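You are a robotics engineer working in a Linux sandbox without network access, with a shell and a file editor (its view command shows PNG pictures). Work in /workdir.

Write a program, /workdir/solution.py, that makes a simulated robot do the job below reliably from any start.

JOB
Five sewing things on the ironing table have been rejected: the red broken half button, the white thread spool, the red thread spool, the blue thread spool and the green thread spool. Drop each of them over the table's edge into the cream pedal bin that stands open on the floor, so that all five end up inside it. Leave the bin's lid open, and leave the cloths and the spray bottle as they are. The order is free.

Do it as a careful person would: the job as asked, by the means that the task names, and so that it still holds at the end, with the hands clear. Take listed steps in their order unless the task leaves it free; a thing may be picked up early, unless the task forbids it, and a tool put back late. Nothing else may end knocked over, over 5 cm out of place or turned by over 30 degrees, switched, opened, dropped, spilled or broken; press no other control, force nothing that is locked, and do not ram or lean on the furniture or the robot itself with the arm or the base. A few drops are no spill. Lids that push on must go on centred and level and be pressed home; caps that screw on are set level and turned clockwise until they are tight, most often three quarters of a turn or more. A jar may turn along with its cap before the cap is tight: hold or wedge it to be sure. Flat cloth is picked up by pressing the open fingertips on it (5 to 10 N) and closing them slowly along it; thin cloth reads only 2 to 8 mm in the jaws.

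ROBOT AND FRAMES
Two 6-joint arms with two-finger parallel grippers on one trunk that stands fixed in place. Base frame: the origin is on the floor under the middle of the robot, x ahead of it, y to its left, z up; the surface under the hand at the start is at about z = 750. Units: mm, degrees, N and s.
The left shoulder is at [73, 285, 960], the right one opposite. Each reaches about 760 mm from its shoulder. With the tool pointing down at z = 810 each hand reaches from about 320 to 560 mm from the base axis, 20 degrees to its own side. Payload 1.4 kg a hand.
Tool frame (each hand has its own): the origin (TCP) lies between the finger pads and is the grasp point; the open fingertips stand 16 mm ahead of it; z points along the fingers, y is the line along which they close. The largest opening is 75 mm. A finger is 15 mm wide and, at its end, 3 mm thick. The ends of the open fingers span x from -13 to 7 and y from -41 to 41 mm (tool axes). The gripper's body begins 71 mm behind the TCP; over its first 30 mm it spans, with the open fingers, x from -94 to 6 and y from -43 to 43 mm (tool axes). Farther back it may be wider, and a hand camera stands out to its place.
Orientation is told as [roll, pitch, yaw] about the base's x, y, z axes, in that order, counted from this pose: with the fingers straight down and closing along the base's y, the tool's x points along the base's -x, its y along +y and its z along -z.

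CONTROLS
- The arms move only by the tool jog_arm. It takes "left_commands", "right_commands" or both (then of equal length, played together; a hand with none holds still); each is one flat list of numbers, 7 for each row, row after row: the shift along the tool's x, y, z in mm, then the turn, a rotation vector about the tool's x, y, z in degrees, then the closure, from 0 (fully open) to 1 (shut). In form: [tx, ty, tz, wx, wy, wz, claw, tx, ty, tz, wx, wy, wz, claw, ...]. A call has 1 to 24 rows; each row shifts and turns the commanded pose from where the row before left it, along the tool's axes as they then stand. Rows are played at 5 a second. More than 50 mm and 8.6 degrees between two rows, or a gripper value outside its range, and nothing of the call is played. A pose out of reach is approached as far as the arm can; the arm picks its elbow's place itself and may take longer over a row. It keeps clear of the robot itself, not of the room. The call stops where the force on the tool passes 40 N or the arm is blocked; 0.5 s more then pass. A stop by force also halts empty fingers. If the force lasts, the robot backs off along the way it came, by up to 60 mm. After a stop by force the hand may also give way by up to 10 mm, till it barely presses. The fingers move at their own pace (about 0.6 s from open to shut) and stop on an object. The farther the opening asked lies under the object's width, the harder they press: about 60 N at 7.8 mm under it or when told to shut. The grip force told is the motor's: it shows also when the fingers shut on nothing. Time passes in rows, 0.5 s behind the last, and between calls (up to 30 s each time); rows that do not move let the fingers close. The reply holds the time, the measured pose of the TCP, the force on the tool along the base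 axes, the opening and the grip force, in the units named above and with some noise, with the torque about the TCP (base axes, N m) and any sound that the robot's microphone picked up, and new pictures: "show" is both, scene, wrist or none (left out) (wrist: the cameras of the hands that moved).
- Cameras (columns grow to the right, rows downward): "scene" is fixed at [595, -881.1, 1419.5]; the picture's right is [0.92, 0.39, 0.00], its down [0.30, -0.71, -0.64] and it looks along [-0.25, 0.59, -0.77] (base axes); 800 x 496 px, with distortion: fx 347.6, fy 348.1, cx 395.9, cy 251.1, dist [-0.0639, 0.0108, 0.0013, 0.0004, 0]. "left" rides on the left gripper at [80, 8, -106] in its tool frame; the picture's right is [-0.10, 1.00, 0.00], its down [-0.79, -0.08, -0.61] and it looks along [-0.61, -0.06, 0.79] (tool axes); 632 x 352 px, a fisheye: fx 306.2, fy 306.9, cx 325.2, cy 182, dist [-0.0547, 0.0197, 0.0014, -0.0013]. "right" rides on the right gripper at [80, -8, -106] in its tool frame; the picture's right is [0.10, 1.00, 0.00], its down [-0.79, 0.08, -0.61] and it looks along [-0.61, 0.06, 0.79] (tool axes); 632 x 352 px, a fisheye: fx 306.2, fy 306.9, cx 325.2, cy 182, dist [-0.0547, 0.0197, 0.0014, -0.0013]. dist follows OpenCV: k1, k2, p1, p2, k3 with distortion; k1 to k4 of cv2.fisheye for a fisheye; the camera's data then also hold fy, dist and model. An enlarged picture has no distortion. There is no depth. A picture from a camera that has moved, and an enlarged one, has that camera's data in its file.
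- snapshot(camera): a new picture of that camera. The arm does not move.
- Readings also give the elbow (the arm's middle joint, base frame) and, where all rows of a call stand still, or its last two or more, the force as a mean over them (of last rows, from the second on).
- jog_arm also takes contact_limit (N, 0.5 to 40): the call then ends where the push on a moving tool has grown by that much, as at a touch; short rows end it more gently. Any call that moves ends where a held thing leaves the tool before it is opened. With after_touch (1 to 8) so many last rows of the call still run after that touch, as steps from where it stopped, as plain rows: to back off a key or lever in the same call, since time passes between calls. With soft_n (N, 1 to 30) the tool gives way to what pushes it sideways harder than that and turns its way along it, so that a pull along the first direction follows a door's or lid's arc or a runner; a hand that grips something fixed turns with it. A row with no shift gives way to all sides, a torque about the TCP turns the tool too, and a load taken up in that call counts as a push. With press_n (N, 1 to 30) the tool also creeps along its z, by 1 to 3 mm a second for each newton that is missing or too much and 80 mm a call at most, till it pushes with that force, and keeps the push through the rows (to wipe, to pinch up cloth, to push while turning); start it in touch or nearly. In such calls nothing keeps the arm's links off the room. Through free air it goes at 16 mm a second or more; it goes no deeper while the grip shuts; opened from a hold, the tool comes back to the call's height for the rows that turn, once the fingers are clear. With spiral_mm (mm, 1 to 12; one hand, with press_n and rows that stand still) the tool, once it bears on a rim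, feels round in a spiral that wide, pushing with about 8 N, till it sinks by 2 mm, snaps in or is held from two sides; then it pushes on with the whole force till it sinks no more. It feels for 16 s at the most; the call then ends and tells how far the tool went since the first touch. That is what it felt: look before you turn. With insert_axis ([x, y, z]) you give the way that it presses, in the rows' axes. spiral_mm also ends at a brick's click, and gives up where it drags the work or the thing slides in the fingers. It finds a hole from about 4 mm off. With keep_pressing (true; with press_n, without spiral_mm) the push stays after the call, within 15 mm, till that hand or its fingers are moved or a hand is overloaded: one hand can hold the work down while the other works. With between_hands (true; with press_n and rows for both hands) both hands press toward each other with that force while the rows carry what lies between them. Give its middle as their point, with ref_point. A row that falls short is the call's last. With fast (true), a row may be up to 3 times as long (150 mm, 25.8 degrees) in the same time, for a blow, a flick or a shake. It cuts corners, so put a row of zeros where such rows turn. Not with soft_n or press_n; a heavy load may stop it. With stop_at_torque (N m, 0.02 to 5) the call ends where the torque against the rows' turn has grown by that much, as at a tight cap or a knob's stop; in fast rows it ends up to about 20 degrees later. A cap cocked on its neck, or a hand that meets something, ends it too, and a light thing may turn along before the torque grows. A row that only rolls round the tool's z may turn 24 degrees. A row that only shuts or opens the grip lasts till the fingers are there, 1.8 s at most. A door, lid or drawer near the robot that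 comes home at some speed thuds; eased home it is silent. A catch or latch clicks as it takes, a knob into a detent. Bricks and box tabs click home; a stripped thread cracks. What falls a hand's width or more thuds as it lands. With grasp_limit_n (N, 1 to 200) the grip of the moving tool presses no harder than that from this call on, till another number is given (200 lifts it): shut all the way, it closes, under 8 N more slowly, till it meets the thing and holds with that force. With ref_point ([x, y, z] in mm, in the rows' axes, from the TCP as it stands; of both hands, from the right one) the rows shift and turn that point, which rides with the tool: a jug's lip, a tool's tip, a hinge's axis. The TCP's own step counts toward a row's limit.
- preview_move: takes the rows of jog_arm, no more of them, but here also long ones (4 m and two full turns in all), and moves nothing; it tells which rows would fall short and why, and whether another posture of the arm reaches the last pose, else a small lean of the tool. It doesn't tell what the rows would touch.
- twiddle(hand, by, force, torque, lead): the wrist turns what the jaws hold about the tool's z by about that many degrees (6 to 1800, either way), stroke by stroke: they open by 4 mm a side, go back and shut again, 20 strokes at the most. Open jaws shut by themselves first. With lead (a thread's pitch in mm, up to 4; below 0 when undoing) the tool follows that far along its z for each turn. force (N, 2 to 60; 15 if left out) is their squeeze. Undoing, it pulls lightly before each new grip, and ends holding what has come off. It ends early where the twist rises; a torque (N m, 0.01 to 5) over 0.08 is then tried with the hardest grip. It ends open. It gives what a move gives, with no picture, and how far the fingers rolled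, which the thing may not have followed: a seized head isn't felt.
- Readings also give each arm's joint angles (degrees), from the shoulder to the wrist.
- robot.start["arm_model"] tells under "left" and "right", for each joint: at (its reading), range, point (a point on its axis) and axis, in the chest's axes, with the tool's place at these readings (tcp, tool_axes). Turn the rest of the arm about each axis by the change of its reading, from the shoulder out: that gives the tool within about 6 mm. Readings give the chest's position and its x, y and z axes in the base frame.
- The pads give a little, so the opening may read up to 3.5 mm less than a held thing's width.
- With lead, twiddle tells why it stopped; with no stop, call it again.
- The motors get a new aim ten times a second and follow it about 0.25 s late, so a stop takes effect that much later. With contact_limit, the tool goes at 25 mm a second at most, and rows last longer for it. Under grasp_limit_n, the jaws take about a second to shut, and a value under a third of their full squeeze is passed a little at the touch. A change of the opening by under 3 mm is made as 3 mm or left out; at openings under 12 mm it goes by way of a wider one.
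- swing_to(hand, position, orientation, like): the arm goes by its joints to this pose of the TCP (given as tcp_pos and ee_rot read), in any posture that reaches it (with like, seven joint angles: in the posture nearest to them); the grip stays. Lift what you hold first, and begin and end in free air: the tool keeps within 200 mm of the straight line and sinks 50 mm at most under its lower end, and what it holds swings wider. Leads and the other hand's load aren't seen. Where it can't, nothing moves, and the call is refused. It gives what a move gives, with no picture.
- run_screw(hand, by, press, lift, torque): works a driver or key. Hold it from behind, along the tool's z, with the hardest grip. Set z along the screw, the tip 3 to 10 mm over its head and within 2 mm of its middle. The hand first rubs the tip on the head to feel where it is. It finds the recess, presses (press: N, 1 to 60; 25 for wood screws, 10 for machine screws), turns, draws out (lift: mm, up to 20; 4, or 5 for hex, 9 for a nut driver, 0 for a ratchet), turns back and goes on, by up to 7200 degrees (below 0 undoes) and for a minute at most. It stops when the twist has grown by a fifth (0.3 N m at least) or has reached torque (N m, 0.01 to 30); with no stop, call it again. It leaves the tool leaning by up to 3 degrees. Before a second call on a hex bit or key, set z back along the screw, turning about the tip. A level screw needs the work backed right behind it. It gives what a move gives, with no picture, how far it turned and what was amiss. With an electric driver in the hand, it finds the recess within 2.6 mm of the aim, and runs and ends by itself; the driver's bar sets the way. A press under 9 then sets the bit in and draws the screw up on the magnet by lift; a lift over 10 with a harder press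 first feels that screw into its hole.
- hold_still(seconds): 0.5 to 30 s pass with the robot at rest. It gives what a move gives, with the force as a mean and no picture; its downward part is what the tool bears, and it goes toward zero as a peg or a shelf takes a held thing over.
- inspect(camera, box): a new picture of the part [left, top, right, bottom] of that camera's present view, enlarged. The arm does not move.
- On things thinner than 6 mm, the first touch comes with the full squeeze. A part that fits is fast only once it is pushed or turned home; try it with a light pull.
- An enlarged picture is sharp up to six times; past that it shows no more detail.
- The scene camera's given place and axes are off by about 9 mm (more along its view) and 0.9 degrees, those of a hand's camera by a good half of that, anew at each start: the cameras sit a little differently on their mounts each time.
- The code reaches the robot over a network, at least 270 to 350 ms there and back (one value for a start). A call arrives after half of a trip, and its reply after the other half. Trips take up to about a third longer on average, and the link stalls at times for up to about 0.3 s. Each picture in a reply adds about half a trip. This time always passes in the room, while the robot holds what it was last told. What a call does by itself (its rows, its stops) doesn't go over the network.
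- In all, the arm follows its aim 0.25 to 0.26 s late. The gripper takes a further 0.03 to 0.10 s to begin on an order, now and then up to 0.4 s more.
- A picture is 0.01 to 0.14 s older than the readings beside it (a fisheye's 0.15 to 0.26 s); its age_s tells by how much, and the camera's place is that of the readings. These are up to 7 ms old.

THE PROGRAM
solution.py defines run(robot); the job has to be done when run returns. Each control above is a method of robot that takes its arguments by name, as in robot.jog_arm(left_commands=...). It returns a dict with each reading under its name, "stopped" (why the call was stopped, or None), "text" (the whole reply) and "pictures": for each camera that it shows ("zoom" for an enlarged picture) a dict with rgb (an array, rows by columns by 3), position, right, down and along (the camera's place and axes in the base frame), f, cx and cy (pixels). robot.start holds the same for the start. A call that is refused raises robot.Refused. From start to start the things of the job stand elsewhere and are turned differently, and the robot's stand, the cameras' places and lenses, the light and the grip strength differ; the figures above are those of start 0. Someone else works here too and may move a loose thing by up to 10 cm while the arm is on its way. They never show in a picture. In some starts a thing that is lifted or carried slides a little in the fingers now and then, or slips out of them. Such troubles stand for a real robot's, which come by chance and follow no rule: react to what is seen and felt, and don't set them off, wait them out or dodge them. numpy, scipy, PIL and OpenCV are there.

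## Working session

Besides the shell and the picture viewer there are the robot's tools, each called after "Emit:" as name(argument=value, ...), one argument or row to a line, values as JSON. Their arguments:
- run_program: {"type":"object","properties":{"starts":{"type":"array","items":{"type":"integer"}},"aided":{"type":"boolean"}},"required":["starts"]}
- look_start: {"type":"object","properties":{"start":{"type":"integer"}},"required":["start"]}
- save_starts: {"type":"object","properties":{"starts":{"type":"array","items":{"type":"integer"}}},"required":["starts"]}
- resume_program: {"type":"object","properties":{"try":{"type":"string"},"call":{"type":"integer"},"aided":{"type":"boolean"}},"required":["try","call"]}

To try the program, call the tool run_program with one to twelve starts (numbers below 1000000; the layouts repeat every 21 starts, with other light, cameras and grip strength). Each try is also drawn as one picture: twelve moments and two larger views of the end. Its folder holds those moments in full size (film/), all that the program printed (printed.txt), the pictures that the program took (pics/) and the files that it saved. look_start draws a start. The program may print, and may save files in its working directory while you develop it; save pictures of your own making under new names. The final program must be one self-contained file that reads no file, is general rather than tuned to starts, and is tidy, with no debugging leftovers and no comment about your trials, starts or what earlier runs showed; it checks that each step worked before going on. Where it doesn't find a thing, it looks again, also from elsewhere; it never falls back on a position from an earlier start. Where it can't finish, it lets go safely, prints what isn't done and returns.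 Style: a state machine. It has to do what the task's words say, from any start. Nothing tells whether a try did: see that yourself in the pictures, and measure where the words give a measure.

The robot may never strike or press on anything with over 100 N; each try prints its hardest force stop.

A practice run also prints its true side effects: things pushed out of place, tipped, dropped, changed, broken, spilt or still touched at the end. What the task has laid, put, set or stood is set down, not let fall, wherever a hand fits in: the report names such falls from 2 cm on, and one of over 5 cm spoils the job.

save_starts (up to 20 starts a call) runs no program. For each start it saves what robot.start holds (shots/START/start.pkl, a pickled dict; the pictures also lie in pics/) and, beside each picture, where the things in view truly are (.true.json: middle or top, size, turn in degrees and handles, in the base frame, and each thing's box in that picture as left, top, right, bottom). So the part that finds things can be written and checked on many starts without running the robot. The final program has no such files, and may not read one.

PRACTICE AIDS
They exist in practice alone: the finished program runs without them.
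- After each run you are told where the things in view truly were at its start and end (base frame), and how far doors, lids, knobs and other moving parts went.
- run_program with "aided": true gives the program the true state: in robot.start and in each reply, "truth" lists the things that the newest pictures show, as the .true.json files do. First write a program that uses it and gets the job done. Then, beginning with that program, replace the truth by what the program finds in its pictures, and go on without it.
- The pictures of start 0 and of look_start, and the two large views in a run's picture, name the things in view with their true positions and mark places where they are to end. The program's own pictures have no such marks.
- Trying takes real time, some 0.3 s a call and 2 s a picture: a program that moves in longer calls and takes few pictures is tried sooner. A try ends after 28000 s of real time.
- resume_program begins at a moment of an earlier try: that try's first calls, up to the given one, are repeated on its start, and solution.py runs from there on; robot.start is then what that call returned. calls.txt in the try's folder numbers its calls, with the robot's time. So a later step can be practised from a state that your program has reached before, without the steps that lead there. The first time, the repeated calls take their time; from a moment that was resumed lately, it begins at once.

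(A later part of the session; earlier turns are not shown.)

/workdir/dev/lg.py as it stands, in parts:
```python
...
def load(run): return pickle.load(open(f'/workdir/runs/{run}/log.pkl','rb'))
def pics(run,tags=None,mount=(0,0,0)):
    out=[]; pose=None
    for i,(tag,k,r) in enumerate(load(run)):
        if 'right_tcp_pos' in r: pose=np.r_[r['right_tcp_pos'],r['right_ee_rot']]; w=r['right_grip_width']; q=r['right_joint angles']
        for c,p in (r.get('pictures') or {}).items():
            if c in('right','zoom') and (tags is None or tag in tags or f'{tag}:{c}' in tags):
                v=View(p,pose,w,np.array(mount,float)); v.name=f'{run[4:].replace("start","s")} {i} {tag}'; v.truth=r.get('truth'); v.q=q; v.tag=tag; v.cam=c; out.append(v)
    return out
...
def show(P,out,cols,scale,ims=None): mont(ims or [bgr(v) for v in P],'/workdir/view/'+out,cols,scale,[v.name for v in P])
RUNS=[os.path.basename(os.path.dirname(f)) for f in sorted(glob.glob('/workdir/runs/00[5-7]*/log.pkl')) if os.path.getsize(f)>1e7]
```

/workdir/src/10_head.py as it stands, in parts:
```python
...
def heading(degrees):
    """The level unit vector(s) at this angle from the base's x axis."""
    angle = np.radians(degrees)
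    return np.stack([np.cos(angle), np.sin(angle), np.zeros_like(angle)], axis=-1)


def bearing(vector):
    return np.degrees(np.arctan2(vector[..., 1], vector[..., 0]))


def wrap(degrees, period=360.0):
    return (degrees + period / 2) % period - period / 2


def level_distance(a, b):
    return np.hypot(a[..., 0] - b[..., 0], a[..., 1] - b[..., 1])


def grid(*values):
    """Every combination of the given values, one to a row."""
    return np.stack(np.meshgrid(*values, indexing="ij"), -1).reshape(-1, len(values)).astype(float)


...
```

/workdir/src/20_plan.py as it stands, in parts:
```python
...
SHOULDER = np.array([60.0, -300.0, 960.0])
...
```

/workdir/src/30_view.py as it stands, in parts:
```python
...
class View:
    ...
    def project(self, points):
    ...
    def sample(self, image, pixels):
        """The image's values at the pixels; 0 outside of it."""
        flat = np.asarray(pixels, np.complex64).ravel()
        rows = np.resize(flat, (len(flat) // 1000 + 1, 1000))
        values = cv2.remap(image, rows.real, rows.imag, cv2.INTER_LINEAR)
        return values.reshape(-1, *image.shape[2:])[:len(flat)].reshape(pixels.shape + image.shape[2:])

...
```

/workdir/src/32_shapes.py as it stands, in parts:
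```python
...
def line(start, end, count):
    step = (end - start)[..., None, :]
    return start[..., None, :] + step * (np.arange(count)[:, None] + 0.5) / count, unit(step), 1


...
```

```bash
cd /workdir/dev; cat mont.py geo.py; python - <<'E'
from lg import *
print(RUNS)
P=[]
for run in RUNS[:3]+['006_start9']:
    P+=pics(run,['survey'])
show(P,'a.png',4,0.75)
E
```

```text
import sys, cv2, numpy as np
def mont(files, out, cols, scale=1.0, labels=None):
    ims=[]
    for k,f in enumerate(files):
        im=cv2.imread(f) if isinstance(f,str) else f.copy()
        im=cv2.resize(im,None,fx=scale,fy=scale,interpolation=cv2.INTER_AREA if scale<1 else cv2.INTER_CUBIC)
        if labels: 
            cv2.putText(im,str(labels[k]),(4,18),0,0.6,(0,0,0),3); cv2.putText(im,str(labels[k]),(4,18),0,0.6,(0,255,255),1)
        ims.append(im)
    h=max(i.shape[0] for i in ims); w=max(i.shape[1] for i in ims)
    rows=(len(ims)+cols-1)//cols
    M=np.zeros((rows*h,cols*w,3),np.uint8)
    for k,im in enumerate(ims):
        M[(k//cols)*h:(k//cols)*h+im.shape[0],(k%cols)*w:(k%cols)*w+im.shape[1]]=im
    cv2.imwrite(out,M)
if __name__=='__main__':
    out,cols,scale=sys.argv[1],int(sys.argv[2]),float(sys.argv[3])
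    fs=sys.argv[4:]
    mont(fs,out,cols,scale,[f.replace('/pics','').replace('.png','')[-22:] for f in fs])
import numpy as np, cv2, json, pickle
from scipy.spatial.transform import Rotation as Rot
from scipy.optimize import least_squares
R0=np.diag([-1.,1.,-1.])
def rpy2R(rpy): return Rot.from_euler('xyz',rpy,degrees=True).as_matrix()@R0
def camR(p): return np.array([p['right'],p['down'],p['along']],float).T
def project(p,X,R=None,C=None):
    R=camR(p) if R is None else R; C=np.array(p['position']) if C is None else C
    P=(np.atleast_2d(X)-C)@R
    m=p.get('model'); d=p.get('dist')
    if m=='fisheye':
        r=np.hypot(P[:,0],P[:,1]); th=np.arctan2(r,P[:,2])
        td=th*(1+d[0]*th**2+d[1]*th**4+d[2]*th**6+d[3]*th**8)
        x=P[:,0]/np.maximum(r,1e-9)*td; y=P[:,1]/np.maximum(r,1e-9)*td
    else:
        x=P[:,0]/P[:,2]; y=P[:,1]/P[:,2]
        if d is not None:
            r2=x*x+y*y; k=1+d[0]*r2+d[1]*r2**2+d[4]*r2**3
            x,y=x*k+2*d[2]*x*y+d[3]*(r2+2*x*x), y*k+d[2]*(r2+2*y*y)+2*d[3]*x*y
    return np.c_[p['f']*x+p['cx'],p.get('fy',p['f'])*y+p['cy']]
def corners(t):
    c=np.array(t['centre']); s=np.array(t['size'])/2; a=np.radians(t['yaw'])
    if 'foot_top_z' in t: c[2]=np.mean(t['foot_top_z'])
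    Rz=np.array([[np.cos(a),-np.sin(a),0],[np.sin(a),np.cos(a),0],[0,0,1]])
    return c+np.array([[i,j,k] for i in(-1,1) for j in(-1,1) for k in(-1,1)])*s@Rz.T
def truepose(p,things,verbose=False):
    H,W=p['rgb'].shape[:2]
    T=[t for t in things if 'size' in t and 'box' in t and not t.get('tilt')]
    R=camR(p); C=np.array(p['position'])
    def res(v):
        R2=Rot.from_rotvec(v[:3]).as_matrix()@R; out=[]
        for t in T:
            uv=project(p,corners(t),R2,C+v[3:]); b=np.r_[uv.min(0),uv.max(0)]
            ok=(np.array(t['box'])>0)&(np.array(t['box'])<[W-1,H-1,W-1,H-1])
            out+=list((b-t['box'])*ok)
        return np.r_[out,v[3:]/30]
    s=least_squares(res,np.zeros(6),x_scale=[.01]*3+[1]*3,loss='soft_l1')
    return s.x,np.sqrt(np.mean(s.fun[:-3]**2)),s.fun

def rays(p,uv):
    uv=np.atleast_2d(uv).astype(float)
    x=(uv[:,0]-p['cx'])/p['f']; y=(uv[:,1]-p['cy'])/p.get('fy',p['f'])
    m=p.get('model'); d=p.get('dist')
    if m=='fisheye':
        td=np.hypot(x,y); th=td.copy()
        for _ in range(8): th=td/(1+d[0]*th**2+d[1]*th**4+d[2]*th**6+d[3]*th**8)
        s=np.sin(th)/np.maximum(td,1e-9); v=np.c_[x*s,y*s,np.cos(th)]
    else:
        if d is not None:
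            q=cv2.undistortPoints(np.c_[x,y][:,None],np.eye(3),np.array(d,float))[:,0]; x,y=q.T
        v=np.c_[x,y,np.ones_like(x)]; v/=np.linalg.norm(v,axis=1)[:,None]
    return v
def topview(p,z,x0,x1,y0,y1,s=1.0):
    xs=np.arange(x1,x0,-s); ys=np.arange(y1,y0,-s)
    X,Y=np.meshgrid(xs,ys,indexing='ij')
    uv=project(p,np.c_[X.ravel(),Y.ravel(),np.full(X.size,z)]).reshape(*X.shape,2).astype(np.float32)
    return cv2.remap(p['rgb'],uv[...,0],uv[...,1],cv2.INTER_LINEAR),xs,ys,uv
def tops(p,z=793,thr=0.6):
    im,xs,ys,uv=topview(p,z,150,700,-520,280,1.0)
    g=im.min(2).astype(np.float32)
    r=np.hypot(*np.mgrid[-19:20,-19:20])
    best=np.zeros(g.shape,np.float32)
    for sc in(0.9,1,1.1):
        T=cv2.GaussianBlur(((r<14*sc)&(r>3.2*sc)).astype(np.float32),(0,0),1)
        m=cv2.matchTemplate(cv2.copyMakeBorder(g,19,19,19,19,cv2.BORDER_REPLICATE),T,cv2.TM_CCOEFF_NORMED)
        best=np.maximum(best,m)
    out=[]
    while True:
        _,v,_,(j,i)=cv2.minMaxLoc(best)
        if v<thr: break
        cv2.circle(best,(j,i),22,0,-1)
        if min(i,j)<7 or i>g.shape[0]-8 or j>g.shape[1]-8: continue
        w=g[i-6:i+7,j-6:j+7]; w=np.clip(np.percentile(w,60)*0.85-w,0,None)
        if w.sum()<=0: continue
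        di,dj=(np.mgrid[-6:7,-6:7]*w).sum((1,2))/w.sum()
        P=np.array([xs[i]-di,ys[j]-dj,z]); out.append((v,P,project(p,P)[0]))
    return out
def pnp(p,things,lam=8.):
    S=np.array([t['centre'][:2]+[793] for t in things if 'spool' in t['name']],float)
    D=[]
    for v,P,uv in tops(p):
        k=np.linalg.norm(S-P,axis=1).argmin()
        if np.linalg.norm(S[k]-P)<40: D.append((S[k],uv,S[k]-P))
    if len(D)<2: return None
    Xw=np.array([d[0] for d in D]); U=np.array([d[1] for d in D]); R=camR(p); C=np.array(p['position'])
    f=lambda v: np.r_[(project(p,Xw,Rot.from_rotvec(v[:3]).as_matrix()@R,C+v[3:])-U).ravel()/0.5,v[3:]/lam]
    s=least_squares(f,np.zeros(6),x_scale=[.01]*3+[1]*3)
    return s.x,np.sqrt(np.mean(s.fun[:-3]**2))/2,D
['005_start0', '005_start19', '005_start2', '006_start1', '006_start40', '006_start9', '007_start11', '007_start14', '007_start18', '007_start22', '007_start3', '007_start4', '007_start5', '007_start7']
```

View /workdir/view/a.png

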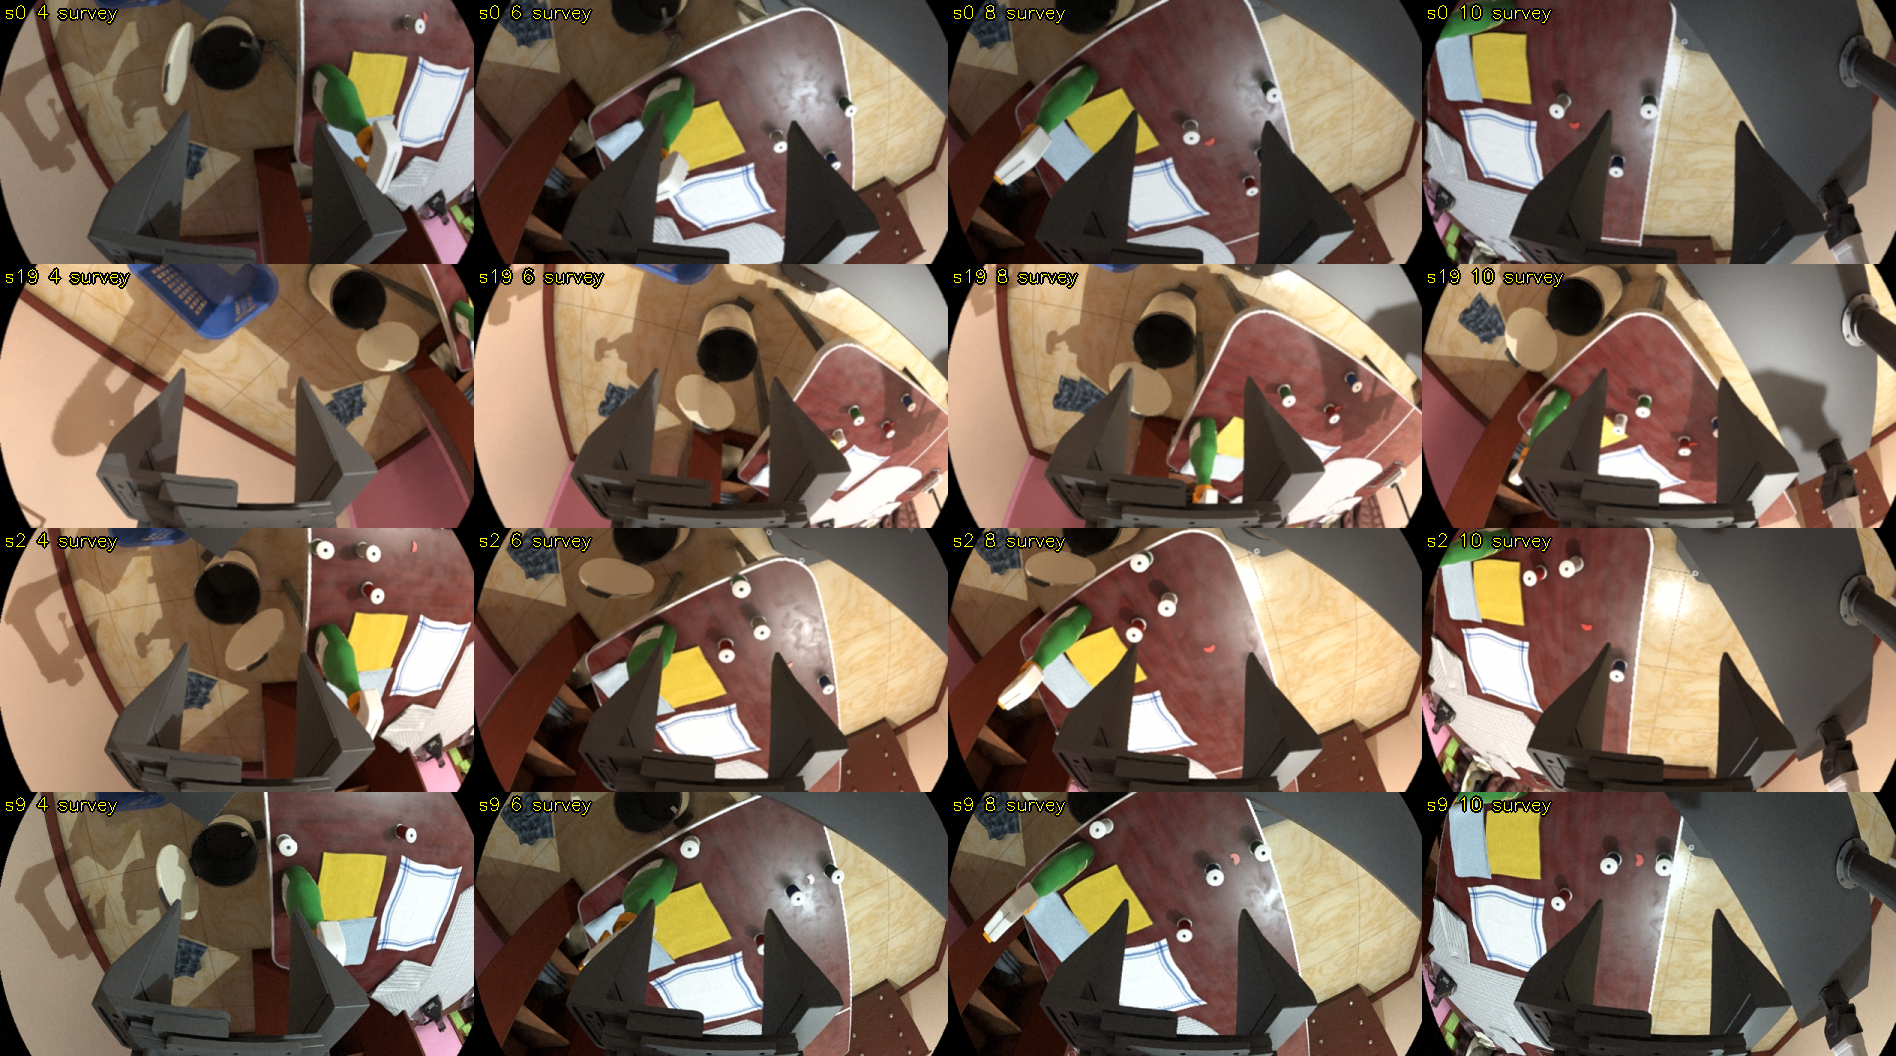

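View /workdir/start0/pics/000_scene.png

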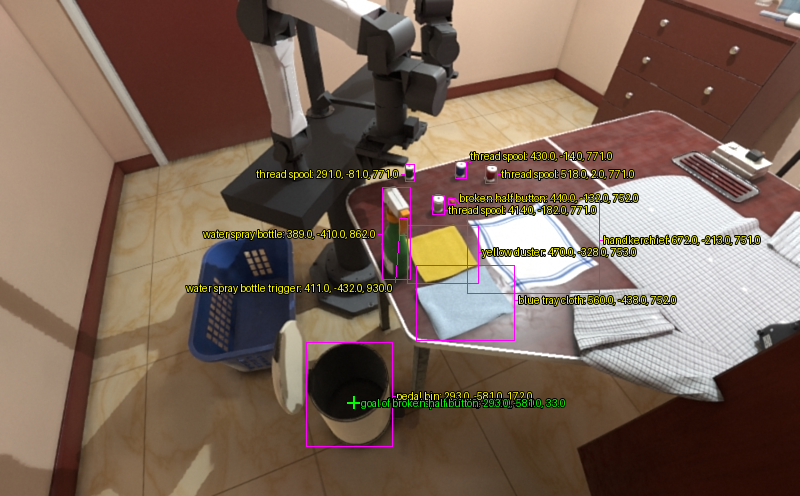

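```bash
cd /workdir; ls runs/006_start14 runs/006_start1 runs/007_start7; grep -rn -i "dropped\|side eff" runs/*/*.txt | head -20; grep -n "HEIGHT" runs/*/printed.txt | head -20; cat dev/summ.py
```

```text
runs/006_start1:
calls.txt
film
film.png
log.pkl
pics
printed.txt
solution.py

runs/006_start14:
calls.txt
film
film.png
log.pkl
pics
printed.txt
solution.py

runs/007_start7:
calls.txt
film
film.png
log.pkl
pics
printed.txt
solution.py
runs/007_start22/printed.txt:24:HEIGHT 480
runs/007_start22/printed.txt:49:HEIGHT 560
runs/007_start22/printed.txt:74:HEIGHT 640
runs/007_start22/printed.txt:101:HEIGHT 720
runs/007_start22/printed.txt:132:HEIGHT 600
import pickle, json, sys, glob, os
for i in sorted(int(d) for d in os.listdir('shots')):
    s=pickle.load(open(f'shots/{i}/start.pkl','rb'))
    th={}
    L=[]
    for c in ('scene','left','right'):
        for t in json.load(open(f'shots/{i}/pics/000_{c}.true.json'))['things']:
            k=(t['name'],tuple(t['centre']))
            th.setdefault(k,[t,''])[1]+=c[0]
    print('==',i,'L',s['left_tcp_pos'],'R',s['right_tcp_pos'],'cam',s['pictures']['scene']['position'],s['pictures']['scene']['along'], s['chest position'])
    for k,(t,cs) in sorted(th.items()):
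        if 'trigger' in k[0]: continue
        if i>20 and k[0] not in('pedal bin','broken half button'): continue
        print('   ',k[0],t['centre'],t.get('size'),t.get('yaw'),t.get('tilt'),cs)
```

```bash
cd /workdir/dev; python - <<'E'
from lg import *
for s in range(21):
    T={}
    for c in('scene','left','right'):
        for t in json.load(open(f'/workdir/shots/{s}/pics/000_{c}.true.json'))['things']: T[(t['name'],tuple(t['centre']))]=t
    T=list(T.values())
    S=np.array([t['centre'] for t in T if 'spool' in t['name']],float); B=[t for t in T if 'button' in t['name']]
    b=[t for t in T if t['name']=='water spray bottle'][0]; n=[t for t in T if t['name']=='pedal bin'][0]
    D=np.linalg.norm(S[:,None]-S[None],axis=-1)+np.eye(len(S))*999
    db=min(level_distance(S,np.array(B[0]['centre'],float))) if B else -1
    print(s,len(S),'minspool %.0f'%D.min(),'button %.0f'%db,'to bottle %.0f'%level_distance(S,np.array(b['centre'],float)).min(),'bottle',b['centre'][:2],b['yaw'],'bin',n['centre'][:2],n['yaw'],'r %.0f sw %.0f lidrel %.0f'%(level_distance(np.array(n['centre']),SHOULDER),bearing(np.array(n['centre'])-SHOULDER),wrap(n['yaw']+90-bearing(np.array(n['centre'])-SHOULDER))))
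print([ {k:v for k,v in t.items() if k!='box'} for t in T])
E
```

```text
0 4 minspool 89 button 56 to bottle 229 bottle [389.0, -410.0] 135.0 bin [293.0, -581.0] 116.0 r 365 sw -50 lidrel -104
1 4 minspool 130 button 70 to bottle 155 bottle [424.0, -445.0] 135.0 bin [230.0, -646.0] -128.0 r 386 sw -64 lidrel 26
2 4 minspool 76 button 104 to bottle 141 bottle [424.0, -445.0] 135.0 bin [281.0, -623.0] -98.0 r 391 sw -56 lidrel 48
3 4 minspool 77 button 62 to bottle 159 bottle [389.0, -339.0] 135.0 bin [296.0, -477.0] -81.0 r 295 sw -37 lidrel 46
4 4 minspool 56 button 54 to bottle 121 bottle [460.0, -410.0] 135.0 bin [368.0, -523.0] -140.0 r 380 sw -36 lidrel -14
5 4 minspool 129 button 112 to bottle 163 bottle [389.0, -410.0] 135.0 bin [281.0, -614.0] 43.0 r 384 sw -55 lidrel -172
6 4 minspool 69 button 65 to bottle 157 bottle [424.0, -445.0] 135.0 bin [282.0, -612.0] 143.0 r 383 sw -55 lidrel -72
7 4 minspool 55 button 66 to bottle 109 bottle [389.0, -481.0] 135.0 bin [277.0, -669.0] 58.0 r 428 sw -60 lidrel -152
8 4 minspool 65 button 95 to bottle 183 bottle [389.0, -410.0] 135.0 bin [296.0, -607.0] 35.0 r 387 sw -52 lidrel 177
9 4 minspool 87 button 42 to bottle 94 bottle [354.0, -445.0] 135.0 bin [260.0, -590.0] 148.0 r 352 sw -55 lidrel -67
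10 4 minspool 63 button 70 to bottle 188 bottle [389.0, -410.0] 135.0 bin [278.0, -585.0] -55.0 r 359 sw -53 lidrel 88
11 4 minspool 73 button 81 to bottle 138 bottle [389.0, -410.0] 135.0 bin [277.0, -539.0] 70.0 r 323 sw -48 lidrel -152
12 4 minspool 82 button 52 to bottle 150 bottle [354.0, -445.0] 135.0 bin [233.0, -643.0] -23.0 r 384 sw -63 lidrel 130
13 4 minspool 71 button 65 to bottle 157 bottle [424.0, -375.0] 135.0 bin [310.0, -554.0] 134.0 r 356 sw -45 lidrel -91
14 4 minspool 90 button 58 to bottle 105 bottle [389.0, -481.0] 135.0 bin [312.0, -588.0] 31.0 r 383 sw -49 lidrel 170
15 4 minspool 63 button 81 to bottle 128 bottle [424.0, -445.0] 135.0 bin [283.0, -642.0] -31.0 r 408 sw -57 lidrel 116
16 4 minspool 77 button 91 to bottle 166 bottle [424.0, -375.0] 135.0 bin [270.0, -569.0] -90.0 r 341 sw -52 lidrel 52
17 4 minspool 124 button 73 to bottle 167 bottle [389.0, -410.0] 135.0 bin [300.0, -585.0] -96.0 r 373 sw -50 lidrel 44
18 4 minspool 65 button 42 to bottle 219 bottle [389.0, -410.0] 135.0 bin [285.0, -561.0] 105.0 r 345 sw -49 lidrel -116
19 4 minspool 83 button 28 to bottle 166 bottle [565.0, -115.0] 180.0 bin [583.0, -255.0] -103.0 r 525 sw 5 lidrel -18
20 4 minspool 78 button 84 to bottle 194 bottle [389.0, -410.0] 135.0 bin [281.0, -619.0] 139.0 r 388 sw -55 lidrel -76
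[{'name': 'thread spool', 'centre': [328.0, -226.0, 771.0], 'size': [28.0, 28.0, 43.0], 'yaw': 87.0, 'tilt': 0, 'foot_top_z': [750.0, 793.0]}, {'name': 'pedal bin', 'centre': [281.0, -619.0, 172.0], 'size': [250.0, 250.0, 345.0], 'yaw': 139.0, 'tilt': 0, 'foot_top_z': [0.0, 345.0]}, {'name': 'thread spool', 'centre': [346.0, -132.0, 771.0], 'size': [28.0, 28.0, 43.0], 'yaw': -41.0, 'tilt': 0, 'foot_top_z': [750.0, 793.0]}, {'name': 'thread spool', 'centre': [465.0, -64.0, 771.0], 'size': [28.0, 28.0, 43.0], 'yaw': -52.0, 'tilt': 0, 'foot_top_z': [750.0, 793.0]}, {'name': 'thread spool', 'centre': [269.0, -141.0, 771.0], 'size': [28.0, 28.0, 43.0], 'yaw': -75.0, 'tilt': 0, 'foot_top_z': [750.0, 793.0]}, {'name': 'broken half button', 'centre': [414.0, -181.0, 752.0], 'size': [22.0, 14.0, 3.0], 'yaw': -156.0, 'tilt': 0, 'foot_top_z': [750.0, 753.0]}, {'name': 'water spray bottle trigger', 'centre': [411.0, -432.0, 930.0], 'handles': [[415.0, -437.0, 925.0]], 'moves': 'turns', 'axis': [0.71, 0.71, 0.0], 'pivot': [408.0, -429.0, 953.0], 'now': -0.0, 'shut_open': [0.0, 20.0]}, {'name': 'water spray bottle', 'centre': [389.0, -410.0, 862.0], 'size': [99.0, 52.0, 225.0], 'yaw': 135.0, 'tilt': 0, 'foot_top_z': [750.0, 975.0]}, {'name': 'yellow duster', 'centre': [470.0, -328.0, 753.0], 'corners': [[565.0, -330.0, 755.0], [473.0, -227.0, 753.0], [374.0, -322.0, 754.0], [465.0, -425.0, 753.0]], 'top_z': 755.0, 'own_corners': [[473.0, -227.0, 753.0], [374.0, -322.0, 754.0], [465.0, -425.0, 753.0], [565.0, -330.0, 755.0]], 'lies_open': 1.0}, {'name': 'blue tray cloth', 'centre': [560.0, -438.0, 752.0], 'corners': [[543.0, -548.0, 753.0], [669.0, -420.0, 752.0], [579.0, -324.0, 751.0], [453.0, -457.0, 765.0]], 'top_z': 765.0, 'own_corners': [[579.0, -324.0, 751.0], [571.0, -332.0, 752.0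], [578.0, -333.0, 753.0], [583.0, -337.0, 753.0]], 'lies_open': 0.26}]
```

```bash
cd /workdir/dev; python - <<'E'
from lg import *
M=pickle.load(open('/workdir/dev/mounts.pkl','rb'))
P=[]
for run in RUNS: P+=pics(run,['bat'],M[run])
for run in RUNS[:10]: P+=pics(run,['bpre:zoom'],M[run])
show(P,'a.png',6,0.5)
P=[]
for run in RUNS: P+=pics(run,['overbin'],M[run])[:1]
P+=pics('007_start22',['lower'])
show(P,'b.png',4,0.75)
E
```

```text
(no output)
```

View /workdir/view/a.png

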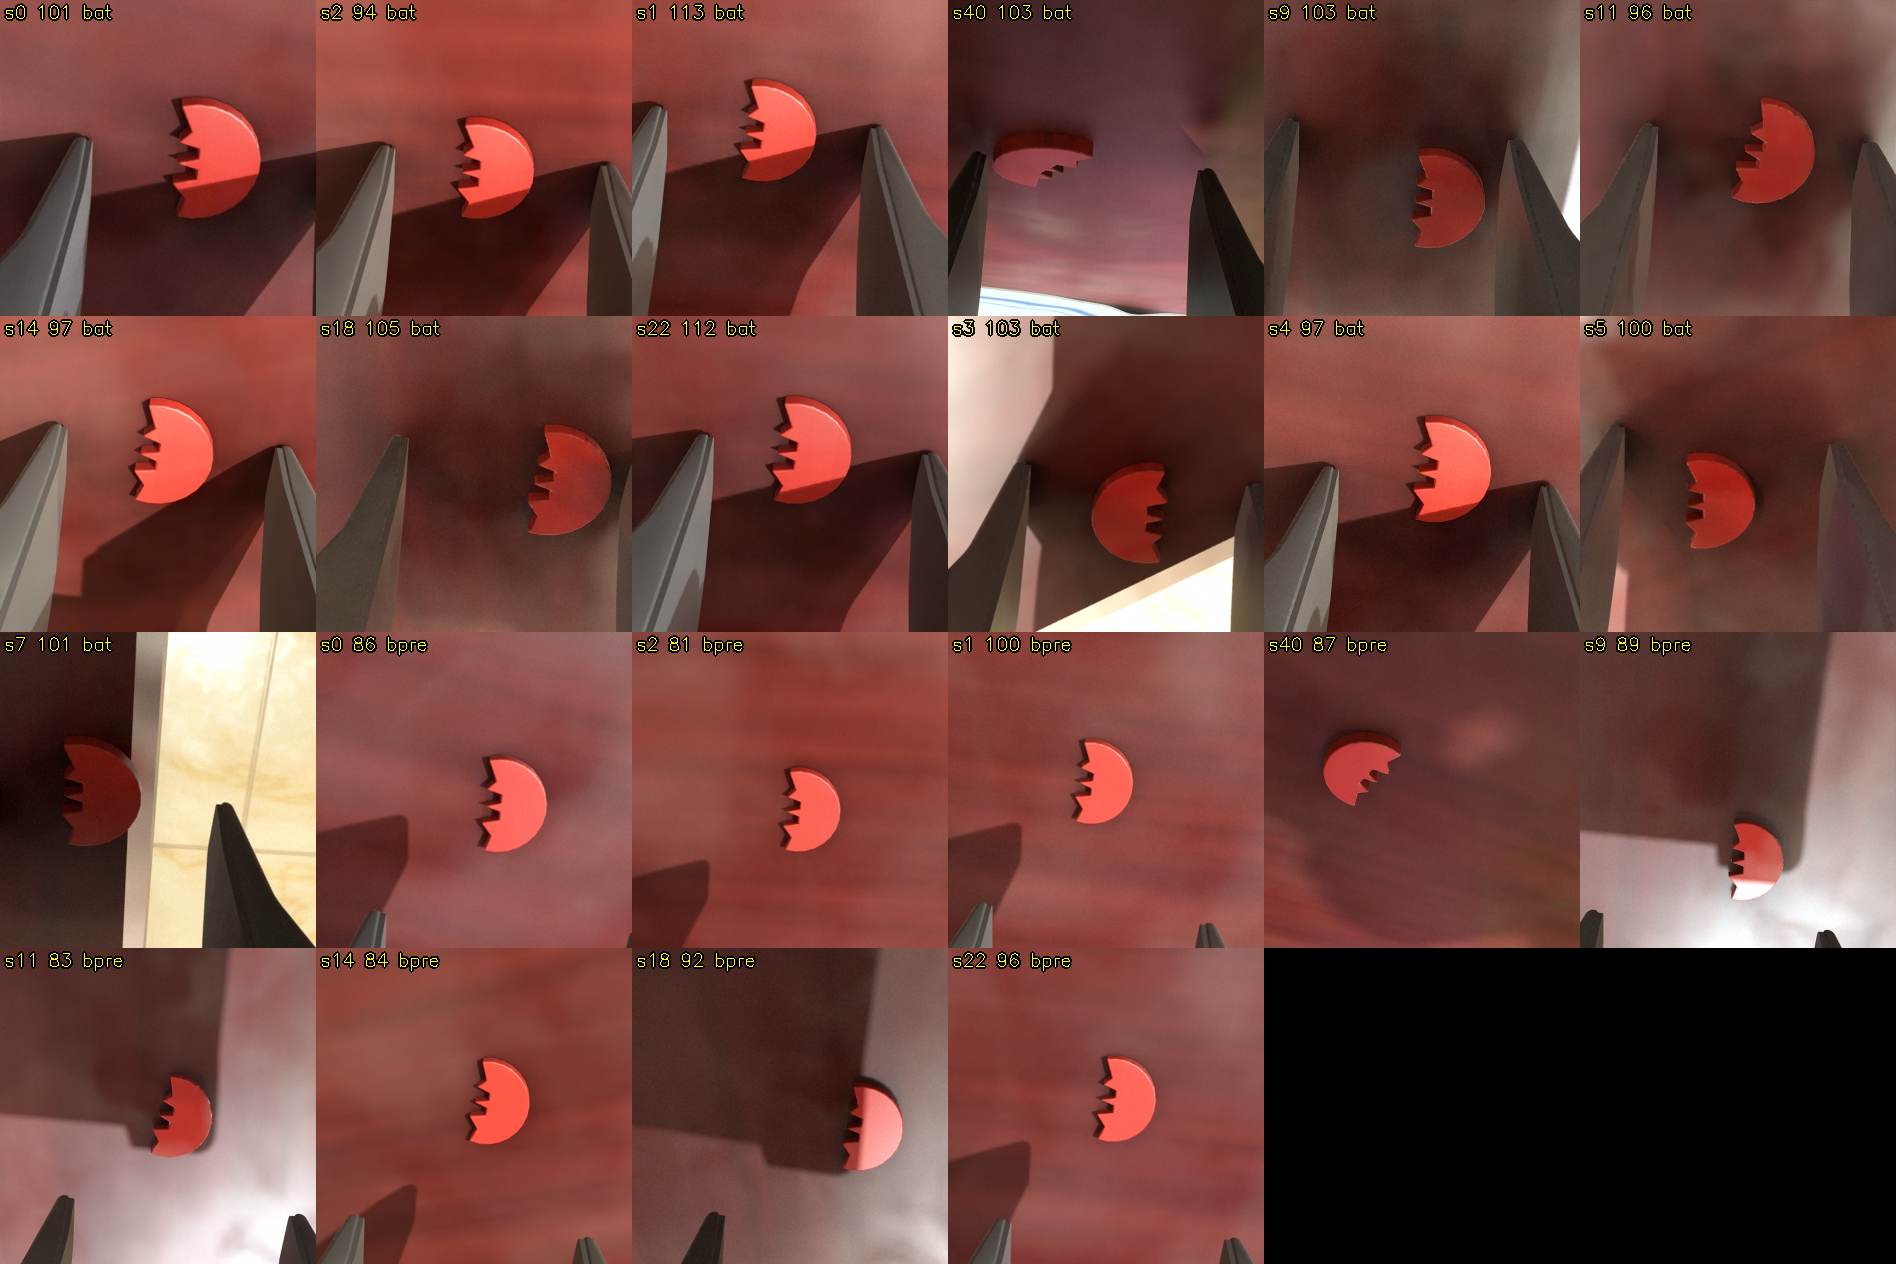

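View /workdir/view/b.png

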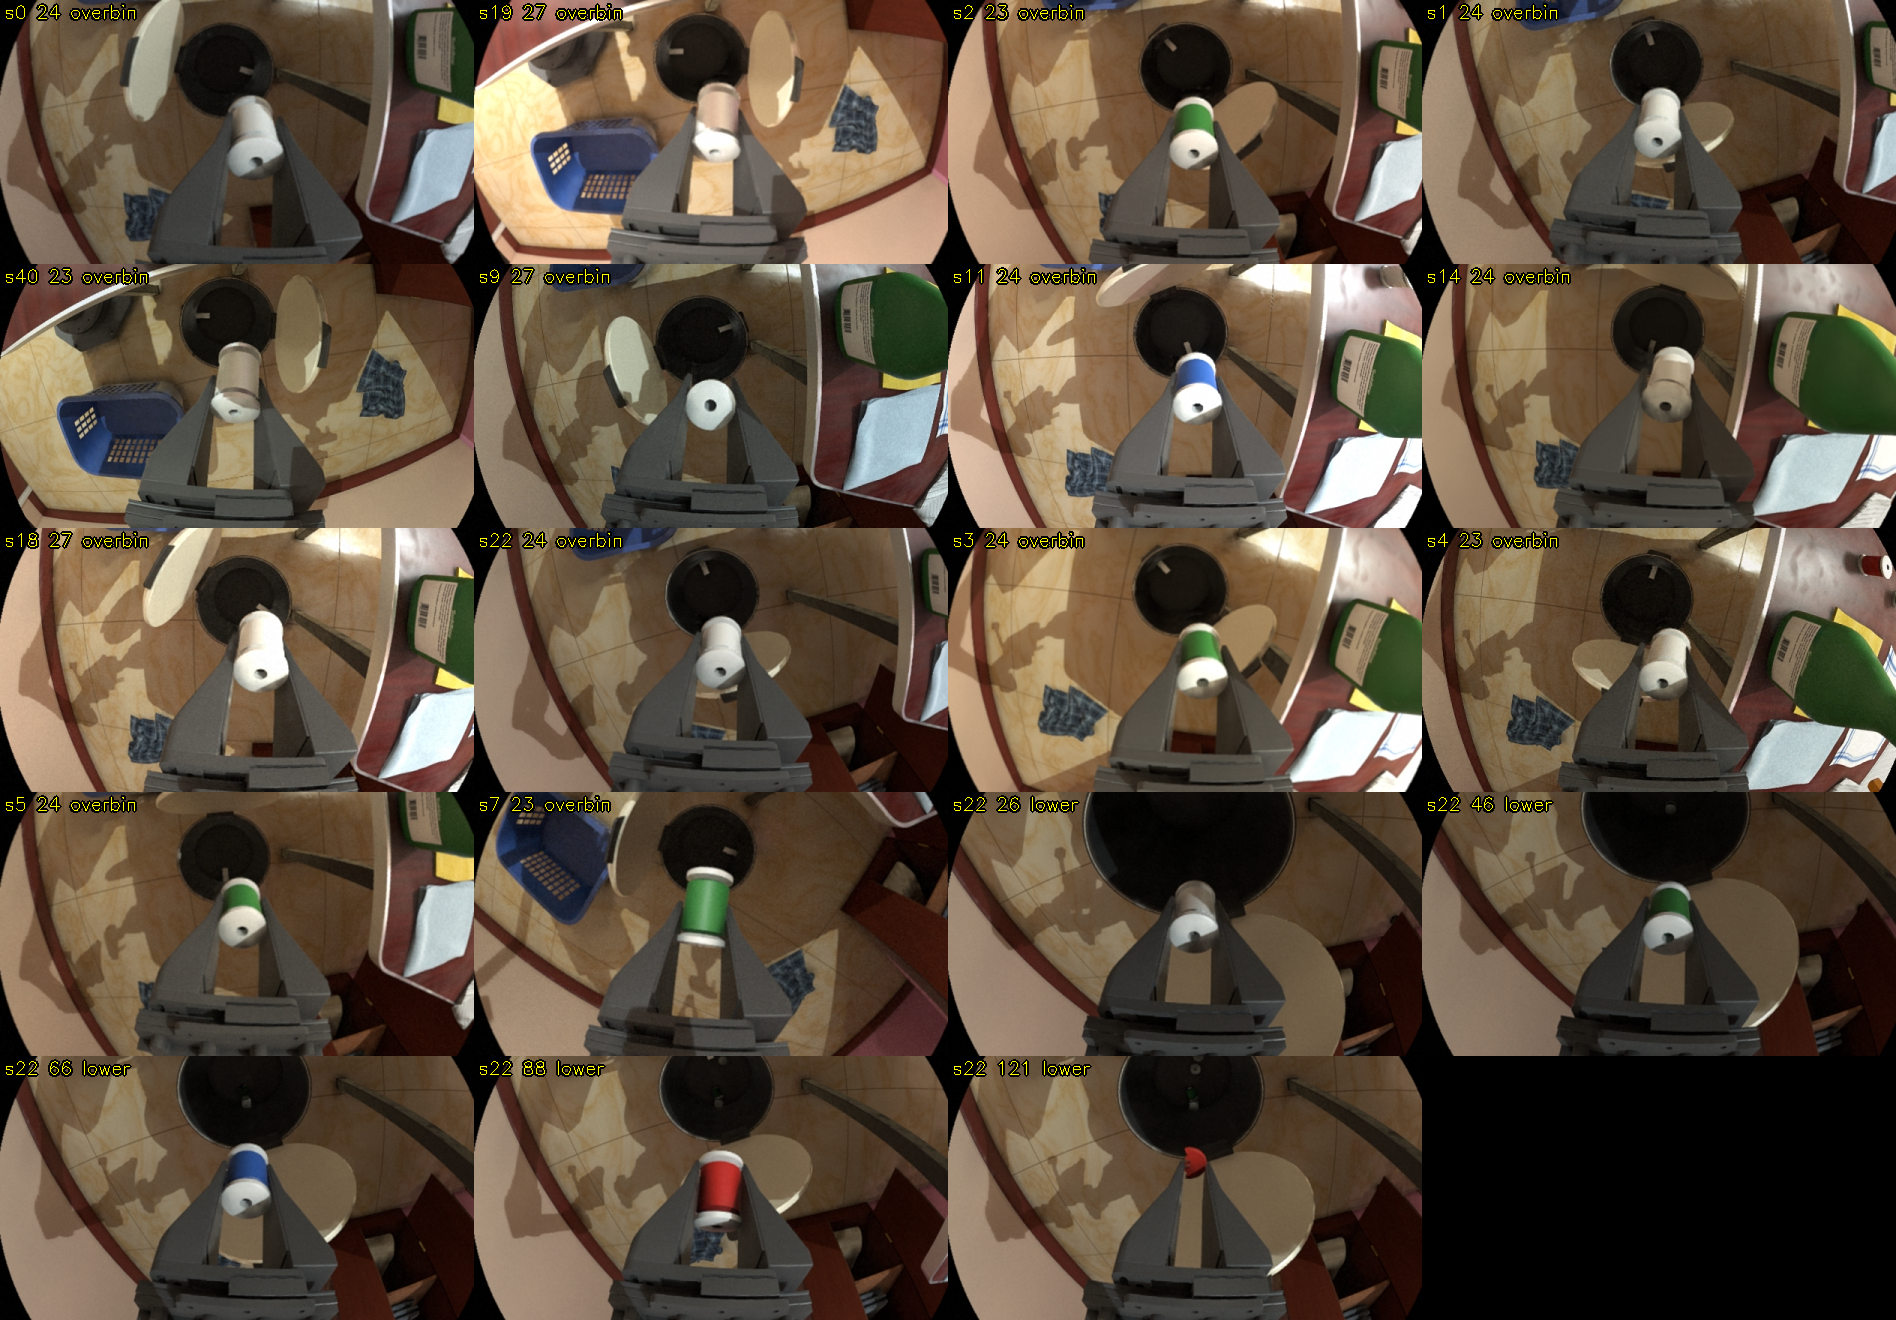

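```bash
cd /workdir/dev; python - <<'E'
from lg import *
M=pickle.load(open('/workdir/dev/mounts.pkl','rb'))
ims=[];P=[]
for run in ['005_start2','007_start14','007_start22','007_start4','007_start3','007_start11']:
    v=pics(run,['bpre:zoom'],M[run])[0]
    t=[t for t in v.truth if 'button' in t['name']][0]
    c=np.array(t['centre'],float); c[2]=753
    def rect(c,half,st):
        a=np.arange(-half,half,st); G=grid(a,a).reshape(len(a),len(a),2)
        X=c+G[...,1:]*heading(t['yaw'])-G[...,:1]*heading(t['yaw']+90)
        return v.sample(v.rgb,v.project(X)),X
    im,X=rect(c,30,0.25); r=im[...,0]-im[...,1]; m=r>0.8*np.percentile(r,99.5); c=X[m].mean(0)
    im,X=rect(c,15,0.05); im=cv2.cvtColor(im.clip(0,255).astype(np.uint8),cv2.COLOR_RGB2BGR)
    for k in range(0,600,100): cv2.line(im,(k,0),(k,600),(255,255,0),1); cv2.line(im,(0,k),(600,k),(255,255,0),1)
    ims.append(im); P.append(v)
show(P,'a.png',3,1,ims)
E
```

```text
(no output)
```

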